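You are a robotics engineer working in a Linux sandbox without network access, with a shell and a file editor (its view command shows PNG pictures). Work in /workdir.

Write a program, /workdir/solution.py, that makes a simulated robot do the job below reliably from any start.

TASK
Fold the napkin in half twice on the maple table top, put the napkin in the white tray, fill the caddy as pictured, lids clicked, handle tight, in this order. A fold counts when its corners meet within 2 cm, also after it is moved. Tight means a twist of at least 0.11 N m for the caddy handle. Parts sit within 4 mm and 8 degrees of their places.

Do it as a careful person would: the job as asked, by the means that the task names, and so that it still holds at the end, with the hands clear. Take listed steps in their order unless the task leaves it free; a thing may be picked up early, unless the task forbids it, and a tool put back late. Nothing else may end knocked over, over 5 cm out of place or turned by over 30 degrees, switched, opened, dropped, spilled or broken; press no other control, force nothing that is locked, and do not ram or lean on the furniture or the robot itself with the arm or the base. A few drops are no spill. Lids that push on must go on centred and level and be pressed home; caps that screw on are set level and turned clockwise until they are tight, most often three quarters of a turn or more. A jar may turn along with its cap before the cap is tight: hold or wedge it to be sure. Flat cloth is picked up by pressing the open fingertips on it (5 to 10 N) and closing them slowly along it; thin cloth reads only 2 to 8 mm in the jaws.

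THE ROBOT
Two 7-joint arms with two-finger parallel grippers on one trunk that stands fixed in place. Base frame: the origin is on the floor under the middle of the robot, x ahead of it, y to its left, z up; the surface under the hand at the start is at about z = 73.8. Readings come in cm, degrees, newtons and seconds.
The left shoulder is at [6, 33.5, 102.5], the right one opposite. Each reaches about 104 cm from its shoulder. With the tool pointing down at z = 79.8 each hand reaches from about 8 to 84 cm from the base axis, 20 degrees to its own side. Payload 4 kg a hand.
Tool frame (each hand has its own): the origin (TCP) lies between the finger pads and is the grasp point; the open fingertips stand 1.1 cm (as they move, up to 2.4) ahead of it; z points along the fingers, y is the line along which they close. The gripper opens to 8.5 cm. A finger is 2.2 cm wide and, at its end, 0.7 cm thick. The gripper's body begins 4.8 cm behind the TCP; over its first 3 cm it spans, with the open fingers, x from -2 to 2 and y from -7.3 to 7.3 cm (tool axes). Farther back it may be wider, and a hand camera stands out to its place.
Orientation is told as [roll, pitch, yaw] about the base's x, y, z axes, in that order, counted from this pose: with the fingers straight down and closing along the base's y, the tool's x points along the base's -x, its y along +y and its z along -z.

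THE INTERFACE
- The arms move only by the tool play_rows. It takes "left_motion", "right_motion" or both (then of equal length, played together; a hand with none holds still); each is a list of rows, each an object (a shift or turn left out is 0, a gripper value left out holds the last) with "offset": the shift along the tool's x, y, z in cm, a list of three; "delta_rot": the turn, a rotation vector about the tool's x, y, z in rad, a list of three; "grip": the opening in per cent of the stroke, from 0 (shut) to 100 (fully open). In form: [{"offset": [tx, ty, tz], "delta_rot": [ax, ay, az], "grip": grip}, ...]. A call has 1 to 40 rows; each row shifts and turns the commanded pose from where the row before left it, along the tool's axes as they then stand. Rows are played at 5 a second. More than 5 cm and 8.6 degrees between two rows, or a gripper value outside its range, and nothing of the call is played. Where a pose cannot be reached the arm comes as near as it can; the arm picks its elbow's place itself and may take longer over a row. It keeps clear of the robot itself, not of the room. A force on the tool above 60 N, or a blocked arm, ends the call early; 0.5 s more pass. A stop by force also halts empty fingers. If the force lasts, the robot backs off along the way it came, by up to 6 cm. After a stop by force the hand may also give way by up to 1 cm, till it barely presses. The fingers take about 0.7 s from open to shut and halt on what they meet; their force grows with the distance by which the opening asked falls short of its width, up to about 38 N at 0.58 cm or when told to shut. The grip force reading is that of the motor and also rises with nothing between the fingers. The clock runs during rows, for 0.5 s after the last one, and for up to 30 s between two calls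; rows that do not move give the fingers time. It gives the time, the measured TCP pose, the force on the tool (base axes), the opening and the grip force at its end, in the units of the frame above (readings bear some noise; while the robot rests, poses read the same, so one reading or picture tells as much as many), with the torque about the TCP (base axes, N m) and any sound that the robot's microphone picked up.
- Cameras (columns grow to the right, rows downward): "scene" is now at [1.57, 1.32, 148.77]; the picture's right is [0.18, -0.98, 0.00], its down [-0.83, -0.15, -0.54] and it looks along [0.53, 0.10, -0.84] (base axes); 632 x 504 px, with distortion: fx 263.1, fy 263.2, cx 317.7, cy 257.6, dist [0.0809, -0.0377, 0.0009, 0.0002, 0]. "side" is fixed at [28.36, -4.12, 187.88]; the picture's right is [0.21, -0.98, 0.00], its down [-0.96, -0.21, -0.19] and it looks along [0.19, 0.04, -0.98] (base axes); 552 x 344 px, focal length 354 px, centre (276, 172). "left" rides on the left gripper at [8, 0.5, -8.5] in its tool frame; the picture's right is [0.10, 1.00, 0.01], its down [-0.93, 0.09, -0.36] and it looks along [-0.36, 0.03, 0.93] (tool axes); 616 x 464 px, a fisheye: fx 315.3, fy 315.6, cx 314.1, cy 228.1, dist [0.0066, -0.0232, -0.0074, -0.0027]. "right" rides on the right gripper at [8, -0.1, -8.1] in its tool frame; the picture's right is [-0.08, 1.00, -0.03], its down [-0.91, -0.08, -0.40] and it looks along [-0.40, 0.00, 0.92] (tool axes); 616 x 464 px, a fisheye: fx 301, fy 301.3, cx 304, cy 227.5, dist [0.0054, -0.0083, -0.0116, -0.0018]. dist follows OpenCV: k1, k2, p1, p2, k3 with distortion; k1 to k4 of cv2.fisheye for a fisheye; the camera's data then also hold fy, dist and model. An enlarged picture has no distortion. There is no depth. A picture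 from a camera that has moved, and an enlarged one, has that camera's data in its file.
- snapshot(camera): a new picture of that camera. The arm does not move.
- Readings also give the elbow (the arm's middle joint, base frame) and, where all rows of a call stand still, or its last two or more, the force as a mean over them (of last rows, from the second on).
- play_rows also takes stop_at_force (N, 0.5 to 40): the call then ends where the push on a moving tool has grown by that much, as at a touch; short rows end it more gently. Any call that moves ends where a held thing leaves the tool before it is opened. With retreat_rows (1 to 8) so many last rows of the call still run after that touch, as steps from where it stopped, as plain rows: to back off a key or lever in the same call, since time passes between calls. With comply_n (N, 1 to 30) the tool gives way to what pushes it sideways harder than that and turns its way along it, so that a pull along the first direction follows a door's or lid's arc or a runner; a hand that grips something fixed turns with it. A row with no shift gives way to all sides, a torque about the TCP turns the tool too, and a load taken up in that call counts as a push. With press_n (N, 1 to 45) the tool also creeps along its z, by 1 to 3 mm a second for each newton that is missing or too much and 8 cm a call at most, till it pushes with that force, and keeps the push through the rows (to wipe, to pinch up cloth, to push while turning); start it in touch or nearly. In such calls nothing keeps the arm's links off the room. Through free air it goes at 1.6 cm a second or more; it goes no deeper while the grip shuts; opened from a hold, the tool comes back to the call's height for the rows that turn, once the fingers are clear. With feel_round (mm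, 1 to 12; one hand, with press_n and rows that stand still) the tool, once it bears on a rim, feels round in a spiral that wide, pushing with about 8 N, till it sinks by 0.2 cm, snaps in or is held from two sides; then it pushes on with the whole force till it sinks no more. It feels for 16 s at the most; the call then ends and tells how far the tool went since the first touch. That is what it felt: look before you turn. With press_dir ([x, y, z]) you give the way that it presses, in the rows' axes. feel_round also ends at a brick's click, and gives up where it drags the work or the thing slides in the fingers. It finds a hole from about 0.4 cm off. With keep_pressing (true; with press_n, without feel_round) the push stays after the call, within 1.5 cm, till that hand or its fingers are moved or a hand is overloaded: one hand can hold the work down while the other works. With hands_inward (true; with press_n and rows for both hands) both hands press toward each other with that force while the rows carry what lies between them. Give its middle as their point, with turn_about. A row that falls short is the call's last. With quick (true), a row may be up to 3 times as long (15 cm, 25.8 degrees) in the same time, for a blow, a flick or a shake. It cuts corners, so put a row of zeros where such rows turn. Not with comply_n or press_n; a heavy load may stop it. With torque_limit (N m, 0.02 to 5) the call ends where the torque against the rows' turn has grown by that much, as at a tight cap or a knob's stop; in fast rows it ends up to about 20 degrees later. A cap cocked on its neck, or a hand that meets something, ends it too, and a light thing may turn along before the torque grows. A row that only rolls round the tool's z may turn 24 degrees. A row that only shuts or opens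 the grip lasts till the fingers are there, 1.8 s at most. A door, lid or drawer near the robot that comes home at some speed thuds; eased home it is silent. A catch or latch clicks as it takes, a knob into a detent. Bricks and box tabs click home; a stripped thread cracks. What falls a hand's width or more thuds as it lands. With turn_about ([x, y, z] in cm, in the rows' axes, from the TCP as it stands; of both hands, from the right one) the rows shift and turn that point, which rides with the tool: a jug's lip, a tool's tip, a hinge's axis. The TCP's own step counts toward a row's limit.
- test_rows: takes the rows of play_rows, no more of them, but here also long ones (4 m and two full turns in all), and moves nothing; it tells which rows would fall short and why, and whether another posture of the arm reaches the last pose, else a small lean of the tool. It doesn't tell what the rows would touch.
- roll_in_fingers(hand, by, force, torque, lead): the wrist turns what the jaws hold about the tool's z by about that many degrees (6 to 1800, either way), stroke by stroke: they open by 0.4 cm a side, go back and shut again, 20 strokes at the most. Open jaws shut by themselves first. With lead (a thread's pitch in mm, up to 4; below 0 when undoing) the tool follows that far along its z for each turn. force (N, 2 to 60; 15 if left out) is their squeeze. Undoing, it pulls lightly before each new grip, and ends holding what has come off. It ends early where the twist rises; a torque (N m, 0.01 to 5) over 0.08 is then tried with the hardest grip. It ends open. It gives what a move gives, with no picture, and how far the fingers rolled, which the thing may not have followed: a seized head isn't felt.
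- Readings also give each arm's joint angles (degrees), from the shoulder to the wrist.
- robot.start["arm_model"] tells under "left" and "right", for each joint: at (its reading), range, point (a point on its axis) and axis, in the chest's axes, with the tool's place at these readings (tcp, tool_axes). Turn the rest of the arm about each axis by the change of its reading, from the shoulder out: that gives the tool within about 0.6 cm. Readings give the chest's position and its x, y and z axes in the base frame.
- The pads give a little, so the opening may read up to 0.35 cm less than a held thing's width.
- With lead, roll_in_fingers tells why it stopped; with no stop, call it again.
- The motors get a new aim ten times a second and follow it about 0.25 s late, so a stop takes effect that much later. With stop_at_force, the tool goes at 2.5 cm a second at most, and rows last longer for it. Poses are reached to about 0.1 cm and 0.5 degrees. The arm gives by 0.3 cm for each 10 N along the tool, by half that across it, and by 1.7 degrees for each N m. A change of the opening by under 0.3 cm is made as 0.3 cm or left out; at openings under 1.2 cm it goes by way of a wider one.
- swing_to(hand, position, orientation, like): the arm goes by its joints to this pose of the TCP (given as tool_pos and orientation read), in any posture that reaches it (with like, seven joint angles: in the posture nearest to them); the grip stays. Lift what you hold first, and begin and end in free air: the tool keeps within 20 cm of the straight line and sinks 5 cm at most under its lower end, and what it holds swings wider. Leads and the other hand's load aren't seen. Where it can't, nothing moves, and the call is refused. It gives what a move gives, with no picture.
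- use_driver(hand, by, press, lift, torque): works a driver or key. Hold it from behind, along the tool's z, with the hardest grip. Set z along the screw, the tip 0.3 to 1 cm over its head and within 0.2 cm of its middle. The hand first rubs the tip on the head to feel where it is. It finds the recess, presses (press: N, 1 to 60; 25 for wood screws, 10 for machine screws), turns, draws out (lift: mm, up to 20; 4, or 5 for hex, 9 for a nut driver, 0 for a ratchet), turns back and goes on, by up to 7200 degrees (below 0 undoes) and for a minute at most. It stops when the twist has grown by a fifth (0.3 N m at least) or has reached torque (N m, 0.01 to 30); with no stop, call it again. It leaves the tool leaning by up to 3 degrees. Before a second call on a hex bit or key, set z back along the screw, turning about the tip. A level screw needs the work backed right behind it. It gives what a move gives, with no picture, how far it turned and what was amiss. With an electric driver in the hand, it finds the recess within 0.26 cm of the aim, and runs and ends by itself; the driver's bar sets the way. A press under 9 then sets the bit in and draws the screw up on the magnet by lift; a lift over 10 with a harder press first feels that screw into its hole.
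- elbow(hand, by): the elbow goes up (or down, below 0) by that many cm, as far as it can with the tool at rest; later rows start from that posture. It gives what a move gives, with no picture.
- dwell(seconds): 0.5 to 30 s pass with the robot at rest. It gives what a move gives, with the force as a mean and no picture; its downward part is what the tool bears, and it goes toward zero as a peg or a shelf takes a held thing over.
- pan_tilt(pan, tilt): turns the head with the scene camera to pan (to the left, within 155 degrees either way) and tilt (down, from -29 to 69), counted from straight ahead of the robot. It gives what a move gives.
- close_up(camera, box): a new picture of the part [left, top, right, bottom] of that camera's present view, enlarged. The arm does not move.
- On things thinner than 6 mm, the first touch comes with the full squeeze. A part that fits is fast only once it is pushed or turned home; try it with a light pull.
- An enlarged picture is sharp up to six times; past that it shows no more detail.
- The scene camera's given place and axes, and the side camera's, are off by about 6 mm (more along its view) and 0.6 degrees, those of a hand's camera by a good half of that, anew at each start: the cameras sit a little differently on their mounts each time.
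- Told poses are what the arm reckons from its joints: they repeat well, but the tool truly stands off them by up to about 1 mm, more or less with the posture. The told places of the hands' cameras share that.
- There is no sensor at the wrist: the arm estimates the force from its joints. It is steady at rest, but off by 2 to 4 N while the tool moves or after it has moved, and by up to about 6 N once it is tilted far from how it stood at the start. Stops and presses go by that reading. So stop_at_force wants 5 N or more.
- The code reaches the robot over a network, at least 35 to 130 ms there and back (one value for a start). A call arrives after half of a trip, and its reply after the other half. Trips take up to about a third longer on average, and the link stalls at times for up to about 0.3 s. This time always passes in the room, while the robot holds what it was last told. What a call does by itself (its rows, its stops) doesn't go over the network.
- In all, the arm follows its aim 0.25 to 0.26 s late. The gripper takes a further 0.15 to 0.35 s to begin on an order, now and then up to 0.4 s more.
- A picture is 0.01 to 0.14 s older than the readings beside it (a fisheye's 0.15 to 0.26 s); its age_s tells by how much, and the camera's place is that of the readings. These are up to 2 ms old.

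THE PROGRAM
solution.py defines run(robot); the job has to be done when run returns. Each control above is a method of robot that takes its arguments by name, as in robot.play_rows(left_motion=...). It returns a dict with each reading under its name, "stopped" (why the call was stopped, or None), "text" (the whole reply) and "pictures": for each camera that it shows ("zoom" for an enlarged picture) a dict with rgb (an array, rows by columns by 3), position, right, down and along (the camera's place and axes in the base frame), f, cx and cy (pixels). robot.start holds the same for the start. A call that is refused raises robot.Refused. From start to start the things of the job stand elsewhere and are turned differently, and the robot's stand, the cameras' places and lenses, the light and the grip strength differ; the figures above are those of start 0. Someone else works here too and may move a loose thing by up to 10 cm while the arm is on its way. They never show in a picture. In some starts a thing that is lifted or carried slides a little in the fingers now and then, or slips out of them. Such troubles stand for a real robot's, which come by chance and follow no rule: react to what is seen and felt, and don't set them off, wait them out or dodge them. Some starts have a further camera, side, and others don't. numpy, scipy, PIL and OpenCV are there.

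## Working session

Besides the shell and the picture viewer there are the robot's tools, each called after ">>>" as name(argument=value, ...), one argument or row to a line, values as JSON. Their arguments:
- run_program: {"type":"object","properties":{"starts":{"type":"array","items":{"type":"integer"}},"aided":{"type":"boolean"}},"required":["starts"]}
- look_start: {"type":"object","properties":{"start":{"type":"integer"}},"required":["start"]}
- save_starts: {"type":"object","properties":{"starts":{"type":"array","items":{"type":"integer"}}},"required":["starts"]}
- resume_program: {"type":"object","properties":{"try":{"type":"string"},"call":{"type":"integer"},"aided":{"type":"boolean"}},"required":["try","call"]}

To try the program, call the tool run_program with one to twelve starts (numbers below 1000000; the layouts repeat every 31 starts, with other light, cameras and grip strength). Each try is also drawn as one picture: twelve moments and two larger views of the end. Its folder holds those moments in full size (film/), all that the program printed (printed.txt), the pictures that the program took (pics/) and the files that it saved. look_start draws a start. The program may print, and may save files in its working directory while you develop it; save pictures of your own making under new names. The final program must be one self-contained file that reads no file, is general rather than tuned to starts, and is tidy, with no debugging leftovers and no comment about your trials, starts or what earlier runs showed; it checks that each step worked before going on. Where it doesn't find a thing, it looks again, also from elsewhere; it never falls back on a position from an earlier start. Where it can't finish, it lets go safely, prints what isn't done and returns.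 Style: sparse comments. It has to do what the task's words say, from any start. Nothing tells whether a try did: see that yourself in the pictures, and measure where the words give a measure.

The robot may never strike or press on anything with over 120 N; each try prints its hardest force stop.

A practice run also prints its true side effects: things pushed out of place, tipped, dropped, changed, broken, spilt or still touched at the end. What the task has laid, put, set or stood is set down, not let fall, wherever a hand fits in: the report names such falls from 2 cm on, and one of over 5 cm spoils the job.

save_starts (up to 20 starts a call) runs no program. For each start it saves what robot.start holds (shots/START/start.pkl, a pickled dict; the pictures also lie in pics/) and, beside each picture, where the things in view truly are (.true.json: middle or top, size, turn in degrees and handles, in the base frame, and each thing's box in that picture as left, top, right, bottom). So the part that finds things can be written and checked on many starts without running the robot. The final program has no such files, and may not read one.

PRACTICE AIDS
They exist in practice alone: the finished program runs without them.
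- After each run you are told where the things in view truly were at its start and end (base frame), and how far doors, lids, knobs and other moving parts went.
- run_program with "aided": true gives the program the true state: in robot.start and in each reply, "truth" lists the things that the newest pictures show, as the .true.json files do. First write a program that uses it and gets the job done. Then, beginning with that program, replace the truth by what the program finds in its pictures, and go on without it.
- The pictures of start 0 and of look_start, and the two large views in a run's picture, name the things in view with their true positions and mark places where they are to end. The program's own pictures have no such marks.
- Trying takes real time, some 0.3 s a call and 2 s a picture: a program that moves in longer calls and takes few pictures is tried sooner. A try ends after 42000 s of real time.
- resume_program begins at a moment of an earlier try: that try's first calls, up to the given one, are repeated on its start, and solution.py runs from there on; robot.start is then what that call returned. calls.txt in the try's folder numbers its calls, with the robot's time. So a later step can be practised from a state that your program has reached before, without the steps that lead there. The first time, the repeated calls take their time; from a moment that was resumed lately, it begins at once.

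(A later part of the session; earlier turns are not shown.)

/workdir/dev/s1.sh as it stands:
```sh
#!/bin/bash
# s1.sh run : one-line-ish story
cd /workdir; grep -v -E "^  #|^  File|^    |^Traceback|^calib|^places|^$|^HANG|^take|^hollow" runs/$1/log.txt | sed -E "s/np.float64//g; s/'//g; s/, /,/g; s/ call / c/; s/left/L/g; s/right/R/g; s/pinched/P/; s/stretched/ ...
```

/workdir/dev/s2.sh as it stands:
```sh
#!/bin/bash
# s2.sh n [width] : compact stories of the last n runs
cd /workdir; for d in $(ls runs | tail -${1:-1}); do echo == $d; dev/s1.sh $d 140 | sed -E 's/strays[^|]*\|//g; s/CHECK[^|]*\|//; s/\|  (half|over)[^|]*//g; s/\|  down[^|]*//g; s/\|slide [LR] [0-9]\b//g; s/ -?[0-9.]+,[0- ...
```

```bash
cd /workdir && dev/s2.sh 6
```

```text
== 103_start10
N0 0.23|lane 46.158896615490114|P 3 R,32.3,40.7,0.72|N1 0.37|PRINT 49 the L hand does not reach its place; looking again|N2 0.35|N3 0.37|P 2 R,22.2,43.7,0.88|N4 0.28|P 16 L,6.1,50.4,0.65|str 36.6/3.7|N5 0.32|P 16 L,13.3,50.3,0.4|str 32.3/5.1|N6 0.24|P 1 R,19.3,36.1,0.2|str 26.0/1.0|N7 0.72|N8 0.73|P 16 L,3.2,56.2,0.2|str 40.9/2.7|N9 0.23|P 16 L,17.2,47.7,0.68|str 27.9/2.7|N10 0.55|N11 0.55|P 1 R,4.3,51.7,0.59|str 25.7/1.3|N12 0.66|N13 0.66|P 1 R,3.3,36.6,0.2|str 41.1/1.3|N14 0.23|N15 0.33|P 2 R,28.8,36.6,0.65|N16 0.36|P 16 L,7.1,57.0,0.52|str 36.9/3.2|N17 0.3|P 1 R,15.2,36.8,0.59|str 31.0/2.6|N18 0.83|N19 0.81|N20 0.89|NAPKIN FAILED the napkin does not lie folded in the tray|
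== 103_start12
N0 0.23|lane 41.50821133373912|P 2 L,24.7,39.2,1.0|N1 0.24|P 7 R,15.5,32.4,0.2|str 29.2/3.1|N2 0.44|P 7 R,8.9,37.3,0.2|str 30.2/2.5|N3 0.29|P 8 L,19.2,55.5,0.15|str 33.2/2.7|N4 0.78|N5 0.79|N6 0.84|P 12 L,7.7,57.6,0.65,R,5.7,27.2,0.41|str 31.3/1.6|N7 0.85|lengths 26.48 26.65 span 31.3 side 15.68 -16.29|N8 0.8|N9 0.41 near 4.8 4.8 3.4 3.4 spread 32.7|fold at 11.15 11.57 11.66 11.77 11.89| opened -0.2,26.8,-4.7 -1.7,26.9,-3.7 -0.9,58.8,-4.4 -0.8,58.7,-4.8 g 4.05 4.05 c168|N10 0.5 near 1.6 1.6 0.2 0.2 spread 31.0|packet 2.3,59.2,-4.0,27.9 31.93 16.54 533.84|N11 0.5 near 1.3 1.3 0.1 0.1 spread 31.1|packet 2.3,59.2,-3.0,27.7 31.92 16.63 536.11|pull 0.7|N12 0.48 near 0.7 0.7 0.2 0.2 spread 31.1|arc 14 -25.0,-3.0,-13.0,24.0|N13 0.26 near 0.5 0.6 0.2 0.2 spread 0.8|packet 2.6,59.0,0.7,42.8 16.35 16.95 276.95|N14 0.26 near 0.7 0.7 0.1 0.1 spread 0.8|packet -2.4,53.8,-0.2,37.5 16.44 16.88 274.52|N15 0.26 near 0.6 0.6 0.2 0.2 spread 0.8|packet -2.5,53.8,0.0,37.5 16.46 16.89 275.38|N16 0.26 near 0.6 0.6 0.2 0.2 spread 0.8|packet -2.5,53.7,0.0,37.5 16.47 16.89 275.38|PRINT 236 the hand met something on its way beneath the corners; looking again|N17 0.26 near 0.6 0.6 0.2 0.2 spread 0.8|packet -2.5,53.8,0.0,37.5 16.48 16.89 275.38|N18 0.26 near 0.6 0.6 0.2 0.2 spread 0.8|packet -2.5,53.7,0.0,37.5 16.46 16.89 275.47|N19 0.26 near 0.6 0.6 0.2 0.2 spread 0.8|packet -2.5,53.8,0.0,37.5 16.45 16.89 275.56|NAPKIN FAILED the napkin does not lie folded in the tray|
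== 103_start17
N0 0.24|lane 40.77628353547878|P 4 R,34.8,40.0,0.21|N1 0.35|N2 0.32|P 0 L,5.5,41.2,0.15|str 41.0/0.3|N3 0.25|P 3 R,13.1,38.9,0.15|str 30.4/2.3|N4 0.76|N5 0.76|N6 0.83|P 9 L,9.0,56.8,0.61,R,5.4,26.5,0.29|str 31.3/0.9|N7 0.83|lengths 26.15 26.47 span 31.3 side 16.53 -15.12|N8 0.81|N9 0.4 near 4.6 4.4 4.4 4.6 spread 32.5|fold at 11.57 11.38 11.34 11.29 10.33| opened -0.7,53.1,-4.4 -0.8,22.0,-4.7 -0.8,21.2,-4.4 -1.7,53.1,-4.0 g 4.05 3.95 c143|N10 0.5 near 1.4 0.7 0.7 1.4 spread 31.1|packet -3.2,53.2,1.6,21.4 32.21 16.33 527.94|pull 0.4|N11 0.48 near 0.3 0.7 0.7 0.3 spread 31.2|arc 24 -22.0,24.0,-11.0,-3.0|N12 0.27 near 0.6 0.7 0.7 0.6 spread 1.1|packet 0.1,37.8,0.9,21.3 16.47 17.16 280.48|N13 0.27 near 0.5 0.7 0.7 0.5 spread 1.2|packet -2.6,44.3,1.9,27.5 17.38 16.75 281.83|PRINT 191 the L hand does not reach its place; looking again|N14 0.27 near 0.5 0.7 0.7 0.5 spread 1.2|packet -2.6,44.3,1.9,27.5 17.38 16.75 281.83|PRINT 203 the L hand does not reach its place; looking again|N15 0.27 near 0.5 0.7 0.7 0.5 spread 1.2|packet -2.6,44.3,1.9,27.5 17.38 16.75 281.83|PRINT 215 the L hand does not reach its place; looking again|N16 0.27 near 0.5 0.7 0.7 0.5 spread 1.2|packet -2.6,44.3,1.9,27.5 17.38 16.75 281.79|PRINT 227 the L hand does not reach its place; looking again|N17 0.27 near 0.5 0.7 0.7 0.5 spread 1.2|packet -2.6,44.3,1.9,27.4 17.41 16.77 281.88|PRINT 239 the L hand does not reach its place; looking again|N18 0.27 near 0.5 0.7 0.7 0.5 spread 1.2|packet -2.6,44.3,1.9,27.5 17.38 16.75 281.86|PRINT 253 the L hand does not reach its place; looking again|N19 0.27 near 0.5 0.7 0.7 0.5 spread 1.2|packet -2.6,44.3,1.9,27.4 17.41 16.75 281.79|PRINT 265 the L hand does not reach its place; looking again|N20 0.27 near 0.5 0.7 0.7 0.5 spread 1.2|packet -2.6,44.3,1.9,27.4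 17.41 16.76 281.88|PRINT 277 the L hand does not reach its place; looking again|N21 0.27 near 0.5 0.7 0.7 0.5 spread 1.2|packet -2.6,44.3,1.9,27.4 17.41 16.77 281.88|PRINT 289 the L hand does not reach its place; looking again|N22 0.27 near 0.5 0.7 0.7 0.5 spread 1.2|packet -2.6,44.3,1.9,27.5 17.38 16.75 281.81|NAPKIN FAILED the napkin does not lie folded in the tray|
== 103_start19
N0 0.22|lane 44.99442097372918|parts 8 312|P 7 L,22.1,55.0,0.28|N1 0.18 near 5.9 5.9 1.9 1.9 spread 19.7|N2 0.21 near 4.8 4.8 2. 2. spread 18.6|P 21 R,15.7,25.8,0.48|N3 0.27|P 19 L,10.9,40.7,0.2|str 29.1/2.8|N4 0.49|P 14 R,3.8,47.7,0.72|slipped R|N5 0.45|N6 0.38|P 13 R,6.2,43.2,0.68|str 41.2/0.7|N7 0.38|P 10 L,11.3,49.1,0.88|slipped L|N8 0.41|N9 0.39|P 9 L,2.9,38.8,0.68|str 40.9/1.9|N10 0.34|P 16 L,15.5,46.5,0.6|str 26.6/1.7|N11 0.61|N12 0.61|P 14 R,3.8,50.9,0.68|str 26.9/1.4|N13 0.7|N14 0.68|N15 0.68|P 8 L,4.2,33.9,0.64|N16 0.35|N17 0.29|P 13 R,5.7,48.0,0.72|str 41.2/1.2|N18 0.22|N19 0.29|NAPKIN FAILED the napkin does not lie folded in the tray|
== 103_start3
N0 0.24|lane 43.52928216534144|P 0 R,33.4,37.9,0.23|N1 0.37|N2 0.32|P 3 L,4.5,41.0,0.2|str 40.9/1.8|N3 0.23|P 0 R,18.0,40.6,0.68|str 24.4/2.9|N4 0.5|P 1 R,4.9,45.9,0.52|str 29.5/2.3|N5 0.68|N6 0.68|N7 0.67|P 10 L,16.3,59.4,0.56,R,6.0,32.0,0.48|str 31.8/2.6|N8 0.83|lengths 26.39 26.46 span 31.8 side 16.29 -15.69|N9 0.78|N10 0.41 near 2.7 2.7 3.2 3.2 spread 32.8|fold at 11.7 12.08 12.16 12.28 13.88| opened -1.2,61.3,-2.9 -1.8,60.9,-3.7 -1.1,29.3,-3.8 -0.8,29.8,-3.1 g 4.0 4.04 c156|N11 0.49 near 0.8 0.8 0.9 0.9 spread 30.7|packet 2.6,61.2,-3.5,30.1 31.64 16.85 534.4 |N12 0.49 near 0.9 0.9 1. 1. spread 30.9|packet 2.6,61.1,-3.3,29.9 31.75 16.9 537.59|pull 0.8|N13 0.46 near 0.9 0.9 0.6 0.6 spread 31.4|arc 15 -26.0,-2.0,-10.0,26.0|N14 0.26|packet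 3.0,61.0,0.9,44.4 16.8 16.8 278.19|N15 0.26|packet -2.2,48.7,-0.1,31.8 16.99 16.8 277.78|N16 0.26|packet -2.3,48.3,0.1,31.5 17.01 16.82 278.46|N17 0.26|packet -2.3,48.3,0.2,31.4 17.05 16.82 278.84|N18 0.26|packet -2.5,48.1,0.2,31.2 17.1 16.82 278.75|N19 0.26|packet -2.5,48.1,0.2,31.2 17.05 16.83 278.66|N20 0.26|packet -2.4,48.2,0.2,31.3 17.09 16.83 278.89|N21 0.26|packet -2.5,48.1,0.2,31.2 17.09 16.79 278.68|N22 0.26|packet -2.4,48.1,0.2,31.2 17.09 16.8 278.73|N23 0.26|packet -2.5,48.1,0.2,31.2 17.09 16.79 278.64|NAPKIN FAILED the napkin does not lie folded in the tray|
== 103_start8
N0 0.23|lane 43.26454164258497|P 1 L,33.4,39.7,0.2|N1 0.37|P 0 R,14.2,35.6,0.67|slipped R|N2 0.33|N3 0.26|N4 0.2|P 0 R,9.1,46.6,0.2|str 41.1/1.7|N5 0.23|P 0 R,13.2,40.1,0.76|str 30.6/3.5|N6 0.67|N7 0.67|P 1 R,3.1,33.2,0.59|str 40.8/1.2|N8 0.2|P 0 L,16.7,45.4,0.67|str 24.1/3.2|N9 0.39|P 1 L,7.4,46.5,0.67|slipped L|N10 0.3|N11 0.28|P 0 L,4.1,41.7,0.25|str 40.6/3.4|N12 0.15|N13 0.25|P 1 R,19.4,43.0,0.25|N14 0.11 near 4.2 1.2 4.2 1.2 spread 18.3|N15 0.15 near 4.5 1.7 4.5 1.7 spread 16.4|P 0 L,16.8,37.3,0.25|N16 0.25|N17 0.22|P 0 R,9.2,39.8,1.12|str 34.7/1.5|N18 0.33|P 1 L,12.3,50.9,0.56|str 31.9/1.8|N19 0.71|N20 0.71|N21 0.78|NAPKIN FAILED the napkin does not lie folded in the tray|
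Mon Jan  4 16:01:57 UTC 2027
```

```bash
cd /workdir && ls && wc src/*.py && head -c 26000 src/i_napkin.py
```

```text
__pycache__
dev
pics
runs
shots
solution.py
src
src_v4
src_v5
src_v6
src_v7
start0
   180    763   6387 src/a_geom.py
   191   1030   9020 src/b_robot.py
   163    950   8065 src/c_sight.py
   256   1623  13024 src/d_find.py
   367   2334  20130 src/e_site.py
   279   1609  14641 src/f_parts.py
   201    911   9117 src/g_caddy.py
   124    840   7211 src/h_cloth.py
   818   5183  45411 src/i_napkin.py
    29    100   1039 src/j_main.py
  2608  15343 134045 total


TRAIL, FREE_LENGTH, WHOLE_HEM, FOLD_DEPTH = 13., 26.75, 30.6, 12.2
BACK_ARCH = [(19.6, 8.5), (14.6, 10.7), (11.6, 10.7), (8.6, 9.3), (5.1, 6.5), (0.6, 2.8), (0.6, 0.6)]
SKEW, OVERHANG, BITE, SCOOP_GAP, STRIP_WIDTH = 9., 2.9, 2.3, 6., 15.7
ARCH = [(0.02, 4), (0.08, 7.3), (0.17, 10), (0.29, 11.8), (0.42, 12.5), (0.55, 12), (0.68, 9), (0.8, 5.8), (0.91, 3), (1, 1.4)]

Pinch = collections.namedtuple('Pinch', 'xy closing gap force anchored')
Hold = collections.namedtuple('Hold', 'worth pinch inward')
Takeup = collections.namedtuple('Takeup', 'cost pinches stances')
Station = collections.namedtuple('Station', 'xy height yaw span pitch tilt')


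class Missed(Trouble):
    """A pinch came up empty."""


class Slipped(Trouble):
    """A hand lost the cloth."""


def crowding(arms, options, gaps, apart=15):
    """A cost for each pairing of the two arms' stances, for hands or forearms that come too near each other."""
    hands, forearms = [], []
    for arm, stances, gap in zip(arms, options, gaps):
        hands.append(np.array([pos + hand_balls(gap)[:, :3] @ R.T for _, pos, R in stances]))
        forearms.append(np.array([np.linspace(arm.shoulder, pos - WRIST * R[:, 2], 16) for _, pos, R in stances]))
    hands, forearms = (np.linalg.norm(a[:, None, :, None] - b[None, :, None], axis=-1) for a, b in (hands, forearms))
    radii = hand_balls(0)[:, 3]
    return 30 * np.maximum(0, 3 - (hands - radii - radii[:, None]).min((2, 3))) + 12 * np.maximum(0, apart - forearms.min((2, 3)))


def holds_cloth(arm):
    return 0.08 <= arm.gap < 2.5


def closing_rows(arm, pinch):
    """Rows that close the fingers slowly; an anchored pinch leaves the finger on its closing side in place."""
    count = max(1, int(arm.gap / 0.5))
    step = arm.axes.T @ at(way(pinch.closing), 0) * pinch.anchored * arm.gap / 2 / count
    gaps = np.linspace(min(arm.gap, STROKE), 0, count + 1)[1:]
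    rows = [{'grip': 100 * gap / STROKE, 'offset': (step * bool(i) + [0.01 * (-1) ** i, 0, 0]).tolist()}
            for i, gap in enumerate([*gaps, 0.])]
    return [{}, *rows, {'grip': 0}]


def extend(tracks, goals, speed):
    """Add equally many poses to each arm's track, up to its goal."""
    count = max(len(arm.path(*goal, tracks[arm][-1], speed)) for arm, goal in goals.items())
    for arm, goal in goals.items():
        tracks[arm] += arm.path(*goal, tracks[arm][-1], rows=count)


class Draper:
    """Pinches the cloth with one hand or both, carries it and lays it down.

    A station gives the point between the hands, the way they face, their distance, their forward lean
    and how much higher the left one is.
    """

    def __init__(self, site):
        self.site, self.bot = site, site.bot
        self.held, self.steady = {}, []
        self.station = None

    def pinch_stances(self, arm, pinch, spin, goal):
        site = self.site
        yaws, leans = tilted([pinch.closing + 90, pinch.closing - 90], range(-50, 51, 5))
        points = at(pinch.xy, site.table.z) + np.outer(1.1 * np.abs(tool(yaws, leans)[:, 2, 0]), UP)
        stances = []
        for cost, pos, R in site.stances(arm, points, tip_reach(pinch.gap), yaws, leans, pinch.gap, ['napkin']):
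            roll = arm.roll_of(pos, R) + spin - wrap(arm.bearing(goal, turn(UP, spin) @ R) - arm.bearing(pos, R))
            stances.append(Stance(cost + 3 * max(0, abs(roll) - 135) + 2 * max(0, norm(goal - arm.shoulder[:2]) - 55), pos, R))
        return stances

    def plan(self, pinches, goal, spin=0.):
        """The best stances for these hands' pinches. Two hands are to end side by side at the goal, one turned by spin."""
        arms = self.bot.arms
        if all(arm in pinches or arm in self.held for arm in arms):
            left, right = (pinches[arm].xy if arm in pinches else arm.tip[:2] for arm in arms)
            spin = wrap(self.site.table.yaw + 90 - heading(left - right))
        options = [self.pinch_stances(arm, pinches[arm], spin, goal) if arm in pinches else [Stance(0, arm.pos, arm.axes)]
                   for arm in arms]
        costs = np.add.outer(*([stance.cost for stance in stances] for stances in options))
        costs += crowding(arms, options, [pinches.get(arm, arm).gap for arm in arms])
        best = np.unravel_index(costs.argmin(), costs.shape)
        return Takeup(costs.min() + 2 * max(0, abs(spin) - 95) * (len(pinches) + len(self.held) - 1), pinches,
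                      {arm: stances[i] for arm, stances, i in zip(arms, options, best) if arm in pinches})

    def pleat(self, plan):
        """Press the fingertips on the cloth and close them slowly."""
        site = self.site
        for arm, (_, pos, R) in plan.stances.items():
            aside = 3 * arm.side * site.table.leftward * (len(plan.stances) - 1)
            site.travel(arm, arm.within_reach(pos + at(aside, 9), R), R, plan.pinches[arm].gap)
        for height in (6, 0.5):
            self.bot.move_both({arm: (pos + height * UP, R) for arm, (_, pos, R) in plan.stances.items()}, speed=1.5)
        force = max(pinch.force for pinch in plan.pinches.values())
        for _ in range(5):
            if not self.bot.play({arm: closing_rows(arm, pinch) for arm, pinch in plan.pinches.items()}, press_n=force):
                break

    def pinch(self, plan, facing=None):
        self.pleat(plan)
        self.hold(plan, facing)

    def hold(self, plan, facing=None):
        log('pinched', round(plan.cost), [(arm.name, self.site.table.local(p.xy).round(1).tolist(), arm.gap) for arm, p in plan.pinches.items()])  # DEV
        if not all(holds_cloth(arm) for arm in plan.stances):
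            self.let_go(plan.stances)
            raise Missed('the fingers did not catch the napkin')
        self.steady = list(self.held)
        self.take_station([*self.held, *plan.stances], facing)
        self.held.update({arm: turn(UP, -self.station.yaw) @ arm.axes for arm in plan.stances})

    def take_station(self, arms, facing):
        tips = np.array([arm.tip for arm in self.bot.arms if arm in arms]) - self.site.table.z * UP
        middle, across = tips.mean(0), tips[0] - tips[-1]
        yaw = heading(across) - 90 if len(tips) == 2 else facing
        self.station = Station(middle[:2], middle[2], yaw, norm(across[:2]), 0., across[2])

    def check_hold(self):
        empty = [arm for arm in self.held if not holds_cloth(arm)]
        if empty:
            log('slipped', [arm.name for arm in empty])  # DEV
            self.let_go(empty)
            raise Slipped('the napkin slipped out of the fingers')

    def pose(self, arm, station):
        site = self.site
        xy = station.xy + arm.side * station.span / 2 * way(station.yaw + 90)
        posts = site.posts(['napkin'])
        below = posts[np.linalg.norm(posts[:, :2] - xy, axis=1) < posts[:, 2] + 1.8, 3]
        height = max([station.height + arm.side * station.tilt / 2, *below + 1.2])
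        pitches = np.arange(-60, 62, 2)
        yaw = site.table.yaw if arm in self.steady else station.yaw
        poses = [yaw_and_lean(turn(UP, yaw) @ turn([0, -1, 0], pitch) @ self.held[arm]) for pitch in pitches]
        stances = site.stances(arm, at(xy, site.level(height)), tip_reach(0), *map(np.array, zip(*poses)), 0, ['napkin'])
        return stances[np.argmin([s.cost for s in stances] + 1.5 * np.abs(pitches - station.pitch))][1:]

    def carry(self, *changes, speed=2.5):
        """Pass through stations, each given by what differs from the one before."""
        poses = {arm: [(arm.pos, arm.axes)] for arm in self.held}
        for change in changes:
            start, end = self.station, self.station._replace(**change)
            end = end._replace(yaw=start.yaw + wrap(end.yaw - start.yaw))
            legs = int(abs(end.yaw - start.yaw) / 15) + 1
            for share in np.arange(1, legs + 1) / legs:
                self.station = Station(*(a + share * (b - a) for a, b in zip(start, end)))
                extend(poses, {arm: self.pose(arm, self.station) for arm in self.held}, speed)
        self.follow(poses)

    def follow(self, tracks):
        """Cloth that settles in the fingers can stop a move; it then goes on from where it is."""
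        for _ in range(4):
            stopped = self.bot.play({arm: arm.rows(track[1:]) for arm, track in tracks.items()})
            self.check_hold()
            if not stopped or 'blocked' in stopped:
                break
            done = np.argmin(sum(np.array([norm(pos - arm.pos) for pos, _ in track]) for arm, track in tracks.items()))
            rest, tracks = tracks, {arm: [(arm.pos, arm.axes)] for arm in tracks}
            extend(tracks, {arm: track[done] for arm, track in rest.items()}, 2)
            tracks = {arm: track + rest[arm][done + 1:] for arm, track in tracks.items()}
        log('carried', [(arm.name, round(norm(arm.pos - t[-1][0]), 1), round(angle_between(arm.axes, t[-1][1]))) for arm, t in tracks.items()]) if any(norm(arm.pos - t[-1][0]) > 1.5 for arm, t in tracks.items()) else 0  # DEV
        if any(norm(arm.pos - track[-1][0]) > 5 for arm, track in tracks.items()):
            self.take_station(self.held, self.station.yaw)
            raise Trouble('the arms cannot carry the napkin that way')

    def stretch(self, most):
        """Draw the left hand away until the resting right hand feels the cloth pull."""
        left, right = self.bot.arms
        apart, rest = unit(left.tip - right.tip), right.force
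        for _ in range(10):
            pull, left_over = (right.force - rest) @ apart, most - norm(left.tip - right.tip)
            if pull > 0.6 or left_over < 0.2:
                break
            if left_over > 3:
                left.shift(apart * left_over, speed=0.3, stop_at_force=5)
            else:
                left.shift(apart * 0.3)
        log('stretched %.1f -> %.1f pull %.1f' % (self.station.span, norm(left.tip - right.tip), pull), _)  # DEV
        if pull > 2:
            left.shift(apart * (1 - pull) / 12)
        self.station = self.station._replace(xy=(left.tip + right.tip)[:2] / 2, span=norm((left.tip - right.tip)[:2]))

    def hang(self, side, length, depth=-5):
        """Lift the cloth and let it hang down before the table's front edge."""
        table, start = self.site.table, self.station
        low = max(start.height, 4 + abs(start.tilt) / 2)
        swung = bool(self.steady) * 0.6 * wrap(table.yaw - start.yaw)
        self.carry(dict(height=low, span=max(0, start.span - 0.3)), speed=1)
        apart = np.hypot(start.span, start.tilt)
        span = min(NAPKIN, max(self.station.span, min(24, apart - 1), apart - 4))
        self.carry(dict(height=max(low, length / 2), yaw=start.yaw + swung, tilt=0.7 * start.tilt, pitch=0),
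                   dict(height=length, yaw=table.yaw, xy=table.spot(12, side), tilt=0, span=span),
                   dict(height=length + 1, xy=table.spot(depth, side)))

    def drag_in(self, side, depth, height=4.5):
        """Draw the hanging cloth over the table's edge, which keeps its end from folding under."""
        table = self.site.table
        self.carry(dict(xy=table.spot(-5, side), height=height + 0.5))
        self.carry(dict(xy=table.spot(0, side), height=height, pitch=-10),
                   dict(xy=table.spot(6, side), height=height + 1, pitch=-25),
                   dict(xy=table.spot(depth, side), height=height, pitch=-30), speed=1.5)

    def drop_hem(self):
        """Open the outer fingers only, so that the hem falls over the table's edge and cannot tuck under."""
        bot, inward, gaps = self.bot, at(self.site.table.inward, 0), np.linspace(1, 4, 4)
        self.held = {}
        bot.play({arm: arm.rows([(arm.pos - inward * gap / 2, arm.axes) for gap in gaps], gaps) for arm in bot.arms})
        bot.move_both({arm: (arm.within_reach(arm.pos + 8 * UP, arm.axes), None) for arm in bot.arms}, speed=2)

    def let_go(self, arms, ahead=0.):
        arms = list(arms)
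        self.held = {arm: axes for arm, axes in self.held.items() if arm not in arms}
        self.bot.play({arm: [{'grip': min(100, 35 + 12 * arm.gap)}, {}] for arm in arms})
        for step, speed in ((at(ahead * way(self.station.yaw if ahead else 0), 2), 1), (8 * UP, 2.5)):
            self.bot.move_both({arm: (arm.within_reach(arm.pos + step, arm.axes), None) for arm in arms}, speed=speed)
        self.site.park(*arms)
        if self.held:
            self.take_station(self.held, self.station.yaw)

    def lay_down(self, ahead=2.5):
        self.carry(dict(height=1.5), speed=1.5)
        self.let_go(self.held, ahead)

    def slide(self, middle, spread, stops):
        """Press the open fingertips on the folded cloth and slide it through these places and turns."""
        site, options = self.site, []
        yaws, leans = tilted([spread + 90, spread - 90], range(-30, 31, 5))
        for arm in self.bot.arms:
            legs = [site.stances(arm, at(xy, site.level(0.9)), tip_reach(SCOOP_GAP), yaws + spin,
                                 leans @ turn(UP, -spin)[:2, :2], SCOOP_GAP, ['napkin']) for xy, spin in [(middle, 0), *stops]]
            for stances in zip(*legs):
                rolls = [arm.roll_of(pos, R) for _, pos, R in stances]
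                options.append((sum(stance.cost for stance in stances) + 300 * (np.abs(np.diff(rolls)).max() > 180), arm, stances))
        cost, arm, ((_, pos, R), *stances) = min(options, key=lambda option: option[0])
        log('slide', arm.name, round(cost))  # DEV
        site.travel(arm, arm.within_reach(pos + 5 * UP, R), R, SCOOP_GAP)
        arm.move(pos, R, speed=1)
        tracks = {arm: [(pos, R)]}
        for stance in stances:
            extend(tracks, {arm: stance[1:]}, 0.8)
        arm.play([{}] * 7 + arm.rows(tracks[arm]) + [{}] * 2, press_n=5)
        arm.move(arm.within_reach(arm.pos + 6 * UP, arm.axes), speed=1.5)


class Overhang:
    """Corners of the folded napkin that hang over the table's edge, where a hand can take them all by their faces.

    Places on the cloth are told from these corners: along the hem that runs by the table's edge, and across it.
    """

    def __init__(self, draper, arm, corner, facing):
        self.draper, self.site, self.bot = draper, draper.site, draper.bot
        self.arm, self.corner, self.yaw = arm, corner, facing - 90 * arm.side
        self.frame = np.array([way(self.yaw), way(facing)])

    def stance(self):
        """The pose that has the lower finger beneath the corners."""
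        arm, table = self.arm, self.site.table
        start = self.corner + BITE * self.frame[0]
        spot = start - self.frame[1] * (table.local(start)[0] + 1.8) / (self.frame[1] @ table.inward)
        splay, lean, roll = np.array(list(itertools.product(range(0, 21, 5), range(55, 81, 5), range(0, 31, 10)))).T
        headings = self.yaw + arm.side * splay
        yaws, leans = headings - arm.side * (90 + roll), (way(headings) * lean).T
        points = at(spot, table.z - 3.1) + arm.side * SCOOP_GAP / 2 * tool(yaws, leans)[..., 1]
        stances = self.site.stances(arm, points, tip_reach(SCOOP_GAP), yaws, leans, SCOOP_GAP, ['napkin'])
        return min((stance._replace(cost=stance.cost + 0.3 * turned) for stance, turned in zip(stances, splay + roll)),
                   key=lambda stance: stance.cost)

    def cramp(self, length):
        """A cost for things that stand where cloth of this length would lie."""
        spots = self.corner + list(itertools.product(np.linspace(0, length, 17), range(0, 17, 2))) @ self.frame
        return 25 * max(0, 2.5 - self.site.room_at(spots, ['napkin']).min())

    def take(self):
        arm, site = self.arm, self.site
        _, pos, R = self.stance()
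        before = pos - at(6 * unit(R[:2, 2]), 0)
        poses = site.route(arm, before, R, SCOOP_GAP)
        arm.play(arm.rows(poses[:len(poses) // 2 + 1], SCOOP_GAP))
        arm.raise_elbow()
        site.travel(arm, before, R, SCOOP_GAP)
        if all(arm.move(pos, R, speed=1, stop_at_force=force) for force in (10, 15, 20)):
            arm.move(before, R, speed=1)
            raise Trouble('the hand met something on its way beneath the corners')
        arm.move(pos + at(-0.3 * site.table.inward, 3.3), R, speed=0.7)
        gaps = np.linspace(SCOOP_GAP, 0, 9)
        poses = [(arm.pos - R @ [0, arm.side * (SCOOP_GAP - gap) / 2, tip_reach(gap) - tip_reach(SCOOP_GAP)], R) for gap in gaps]
        arm.play(arm.rows(poses, [*gaps[1:], 0]) + [{'grip': 0}])
        if not holds_cloth(arm):
            self.release([arm])
            raise Missed('the fingers did not catch the overhanging corners')

    def release(self, arms):
        """Draw the fingers off the cloth's end, which then falls forward."""
        self.draper.held = {}
        self.bot.play({arm: [{'grip': min(100, 15 + 12 * arm.gap)}] for arm in arms})
        tracks = {arm: arm.path(arm.within_reach(arm.pos - 4 * arm.axes[:, 2], arm.axes), rows=6) for arm in arms}
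        self.bot.play({arm: arm.rows(track, np.linspace(2, 4.5, 6)) for arm, track in tracks.items()})
        self.bot.move_both({arm: (arm.within_reach(arm.pos + 6 * UP, arm.axes), None) for arm in arms})


class Turner(Overhang):
    """Turns the overhanging end of the once folded napkin over onto the other end."""

    def cost(self):
        ends = {self.arm: (NAPKIN - 3, 1), self.arm.other: (NAPKIN - 4, STRIP_WIDTH)}
        far = sum(max(0, norm(self.corner + end @ self.frame - arm.shoulder[:2]) - 66) for arm, end in ends.items())
        track = self.corner + list(itertools.product((0, NAPKIN), range(0, 31, 2))) @ self.frame
        tight = max(0, 3 - self.site.room_at(track, ['napkin', 'tray', 'caddy']).min())
        return self.stance().cost + self.crease_hold().cost + self.cramp(NAPKIN) + 2 * far + 40 * tight

    def crease_hold(self):
        pinch = Pinch(self.corner + (1.75, STRIP_WIDTH - 0.8) @ self.frame, self.yaw, 4.7, 10, True)
        return self.draper.plan({self.arm.other: pinch}, pinch.xy + 26 * self.frame[0])

    def carry(self, goals):
        """Move both hands' fingertips over an arch to their goals, leaning back more and more."""
        site, arms = self.site, self.bot.arms
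        tracks = {arm: [(arm.pos, arm.axes)] for arm in arms}
        tweaks = np.array(list(itertools.product(range(-15, 16, 5), repeat=2)))
        for share, height in ARCH:
            options, costs = [], []
            for arm in arms:
                yaw, lean = yaw_and_lean(arm.axes)
                tip = at(arm.tip[:2] + share * (goals[arm] - arm.tip[:2]), site.level(height))
                yaws = np.full(len(tweaks), yaw + min(1, 2 * share) * wrap(self.yaw + 90 - yaw, 180))
                lean = lean + share * ((-25, 15 * (arm is self.arm)) @ self.frame - lean)
                leans = yaw_and_lean(tracks[arm][-1][1])[1] + tweaks
                options.append(site.stances(arm, tip, tip_reach(0), yaws, leans, 3 * share, ['napkin'], lean))
                costs.append([stance.cost for stance in options[-1]])
            costs = np.add.outer(*costs) + crowding(arms, options, (0, 0), 0)
            best = np.unravel_index(costs.argmin(), costs.shape)
            extend(tracks, {arm: stances[i][1:] for arm, stances, i in zip(arms, options, best)}, 1.8)
        log('arc', round(costs.min()), [(self.frame @ yaw_and_lean(t[-1][1])[1]).round().tolist() for t in tracks.values()])  # DEV
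        self.draper.follow(tracks)

    def drawn(self, target):
        """Where the far corner has got to while this end was taken up."""
        before = (self.site.cloth.spots @ self.frame[0]).max()
        self.site.look_at_cloth(self.corner + (NAPKIN / 2, 8) @ self.frame)
        pull = before - (self.site.cloth.spots @ self.frame[0]).max()
        log('pull %.1f' % pull); snapshot(self.site)  # DEV
        return target - self.frame[0] * (pull if -1 < pull < 2.5 else 0.8)

    def turn_over(self, target):
        arm, other = self.arm, self.arm.other
        self.take()
        bites = {arm: (-3.2, (arm.tip[:2] - self.corner) @ self.frame[1] + 0.4), other: (-3.5, STRIP_WIDTH - 0.8)}
        arm.shift(at(0.8 * self.frame[1], 0.8))
        try:
            self.draper.pleat(self.crease_hold())
            target = self.drawn(target)
            self.draper.held = dict.fromkeys(self.bot.arms, TOOL_DOWN)
            self.draper.check_hold()
            self.carry({hand: target + bite @ self.frame for hand, bite in bites.items()})
            corners(self.site, 'over')  # DEV
        finally:
            self.release([hand for hand in self.bot.arms if hand.gap < 2.5])


class Tower(Overhang):
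    """Tows the twice folded napkin by its four corners over the rim into the tray."""

    def cost(self):
        return self.stance().cost + self.cramp(NAPKIN / 2)

    def landing(self, end, facing):
        """The cost of ending there with the napkin facing that way, and the best way for the hand to face."""
        (yaw, lean), options = yaw_and_lean(self.arm.axes), []
        for turned in range(0, 91, 15):
            spin = facing + turned + 131 - heading(lean)
            leans = np.outer(np.arange(-30, 46, 5), way(heading(lean) + spin))
            stance = self.site.stance(self.arm, at(end, self.site.level(1.8)), tip_reach(0), np.full(len(leans), yaw + spin),
                                      leans, 3., ['napkin'], leans[-1])
            options.append((stance.cost + 0.3 * abs(turned - 20), turned))
        return min(options)

    def track(self):
        """The stations that leave the trailing napkin square in the tray."""
        site, tray, tracks = self.site, self.site.tray, []
        start, facing, lead = self.arm.tip[:2], self.yaw - 131, 8.
        for way_in in tray.yaw + np.arange(49, 360, 90):
            end = tray.xy + lead * way(way_in)
            cost, turned = self.landing(end, way_in)
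            for aside, run_up in itertools.product(range(-40, 41, 10), (4, 8, 14, 20)):
                via, tail = tray.xy - run_up * way(way_in + aside), start - TRAIL * way(facing)
                spots, yaws = np.vstack([np.linspace(start, via, 12)[1:], np.linspace(via, end, 12)[1:]]), []
                for xy in spots:
                    tail = xy - TRAIL * unit(xy - tail)
                    yaws.append(facing + wrap(heading(xy - tail) - facing))
                middles = spots - lead * way(yaws).T
                room = min(site.room_at(middles, ['napkin', 'tray']).min(), site.table.local(middles)[:, 0].min() + 5)
                turns = wrap(np.diff([facing, heading(via - start), heading(end - via)]))
                flaws = (3 * abs(wrap(yaws[-1] - way_in)) + np.sum(turns ** 2) / 300 + 3 * max(0, abs(turns[0]) - 95)
                         + 8 * max(0, 12 - room) + 2 * max(0, norm(via - self.arm.shoulder[:2]) - 72))
                tracks.append((cost + flaws, spots, yaws + np.linspace(0, turned, len(yaws)) - facing))
        cost, spots, spins = min(tracks, key=lambda track: track[0])
        log('track', round(cost), site.table.local(spots[[0, 10, -1]]).round().tolist(), spins[[10, -1]].round())  # DEV
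        return [dict(xy=xy, yaw=self.draper.station.yaw + spin, height=5, pitch=-45) for xy, spin in zip(spots, spins)]

    def tow(self):
        arm, draper = self.arm, self.draper
        self.take()
        corners(self.site, 'taken')  # DEV
        yaw, lean = yaw_and_lean(arm.axes)
        draper.take_station([arm], heading(-lean))
        draper.station = draper.station._replace(pitch=-norm(lean))
        draper.held, draper.steady = {arm: tool(yaw - draper.station.yaw)}, []
        try:
            track = self.track()
            draper.carry(dict(xy=draper.station.xy + self.frame[1] - self.frame[0], height=3), speed=1)
            draper.carry(*track[:-3], speed=1.5)
            draper.carry(track[-1] | dict(height=1.8), speed=1)
        finally:
            self.release([arm])


class Folder:
    """Spreads the napkin, folds it twice and lays it in the tray."""

    def __init__(self, picker):
        self.picker, self.site, self.draper = picker, picker.site, Draper(picker.site)
        self.hidden = self.site.cloth.spots[::40]
        self.misses, self.at_corner, self.drapes = [], {}, {}
        self.is_draped, self.folds, self.place, self.corners_toward = False, 0, None, 0.

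    def lane(self):
        """How far from the table's end the spread napkin best fits between the caddy and the tray."""
        site, table = self.site, self.site.table
        posts = site.posts(['napkin', *site.parts])
        depth, side = table.local(posts).T
        middles = np.arange(table.local(site.caddy.xy)[1], table.local(site.tray.xy)[1], 0.5)
        overlap = np.maximum(0, NAPKIN / 2 + 2.5 + posts[:, 2] - np.abs(side - middles[:, None]))
        weights = np.interp(depth, [14, 19, 32, 38], [7, 1, 0.6, 0])
        return middles[np.argmin((overlap * weights).max(1) - 0.001 * middles)]

    def strays(self):
        """The parts that lie in the napkin's way."""
        table, limit = self.site.table, self.lane() - NAPKIN / 2 - 4
        return [name for name, part in self.site.parts.items()
                if any(depth < 40 and side > limit for depth, side in table.local(part_posts(name, part)))]

    def put_aside(self, name):
        table, limit = self.site.table, self.lane() - NAPKIN / 2 - (7 if name[0] == 'shaker' else 5)

        def wanted(spots):
            side = table.local(spots)[:, 1]
            return -20 * np.maximum(0, side - limit) - 0.05 * side

        self.picker.move(name, *self.picker.free_spot(name, wanted))

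    def effort(self, name):
        """How hard a part is to grip; a low one with cloth close round it may be half covered."""
        part, cloth = self.site.parts[name], self.site.cloth
        around = np.sum(np.linalg.norm(cloth.spots - part.xy, axis=1) < 3.5) * cloth.cell ** 2
        return min(grip.cost for grip in self.picker.grips(name, part)) + 15 * around * (name[0] != 'shaker')

    def clear_lane(self):
        """Move the parts aside that can be gripped; true when none is left in the way or hidden."""
        f
```

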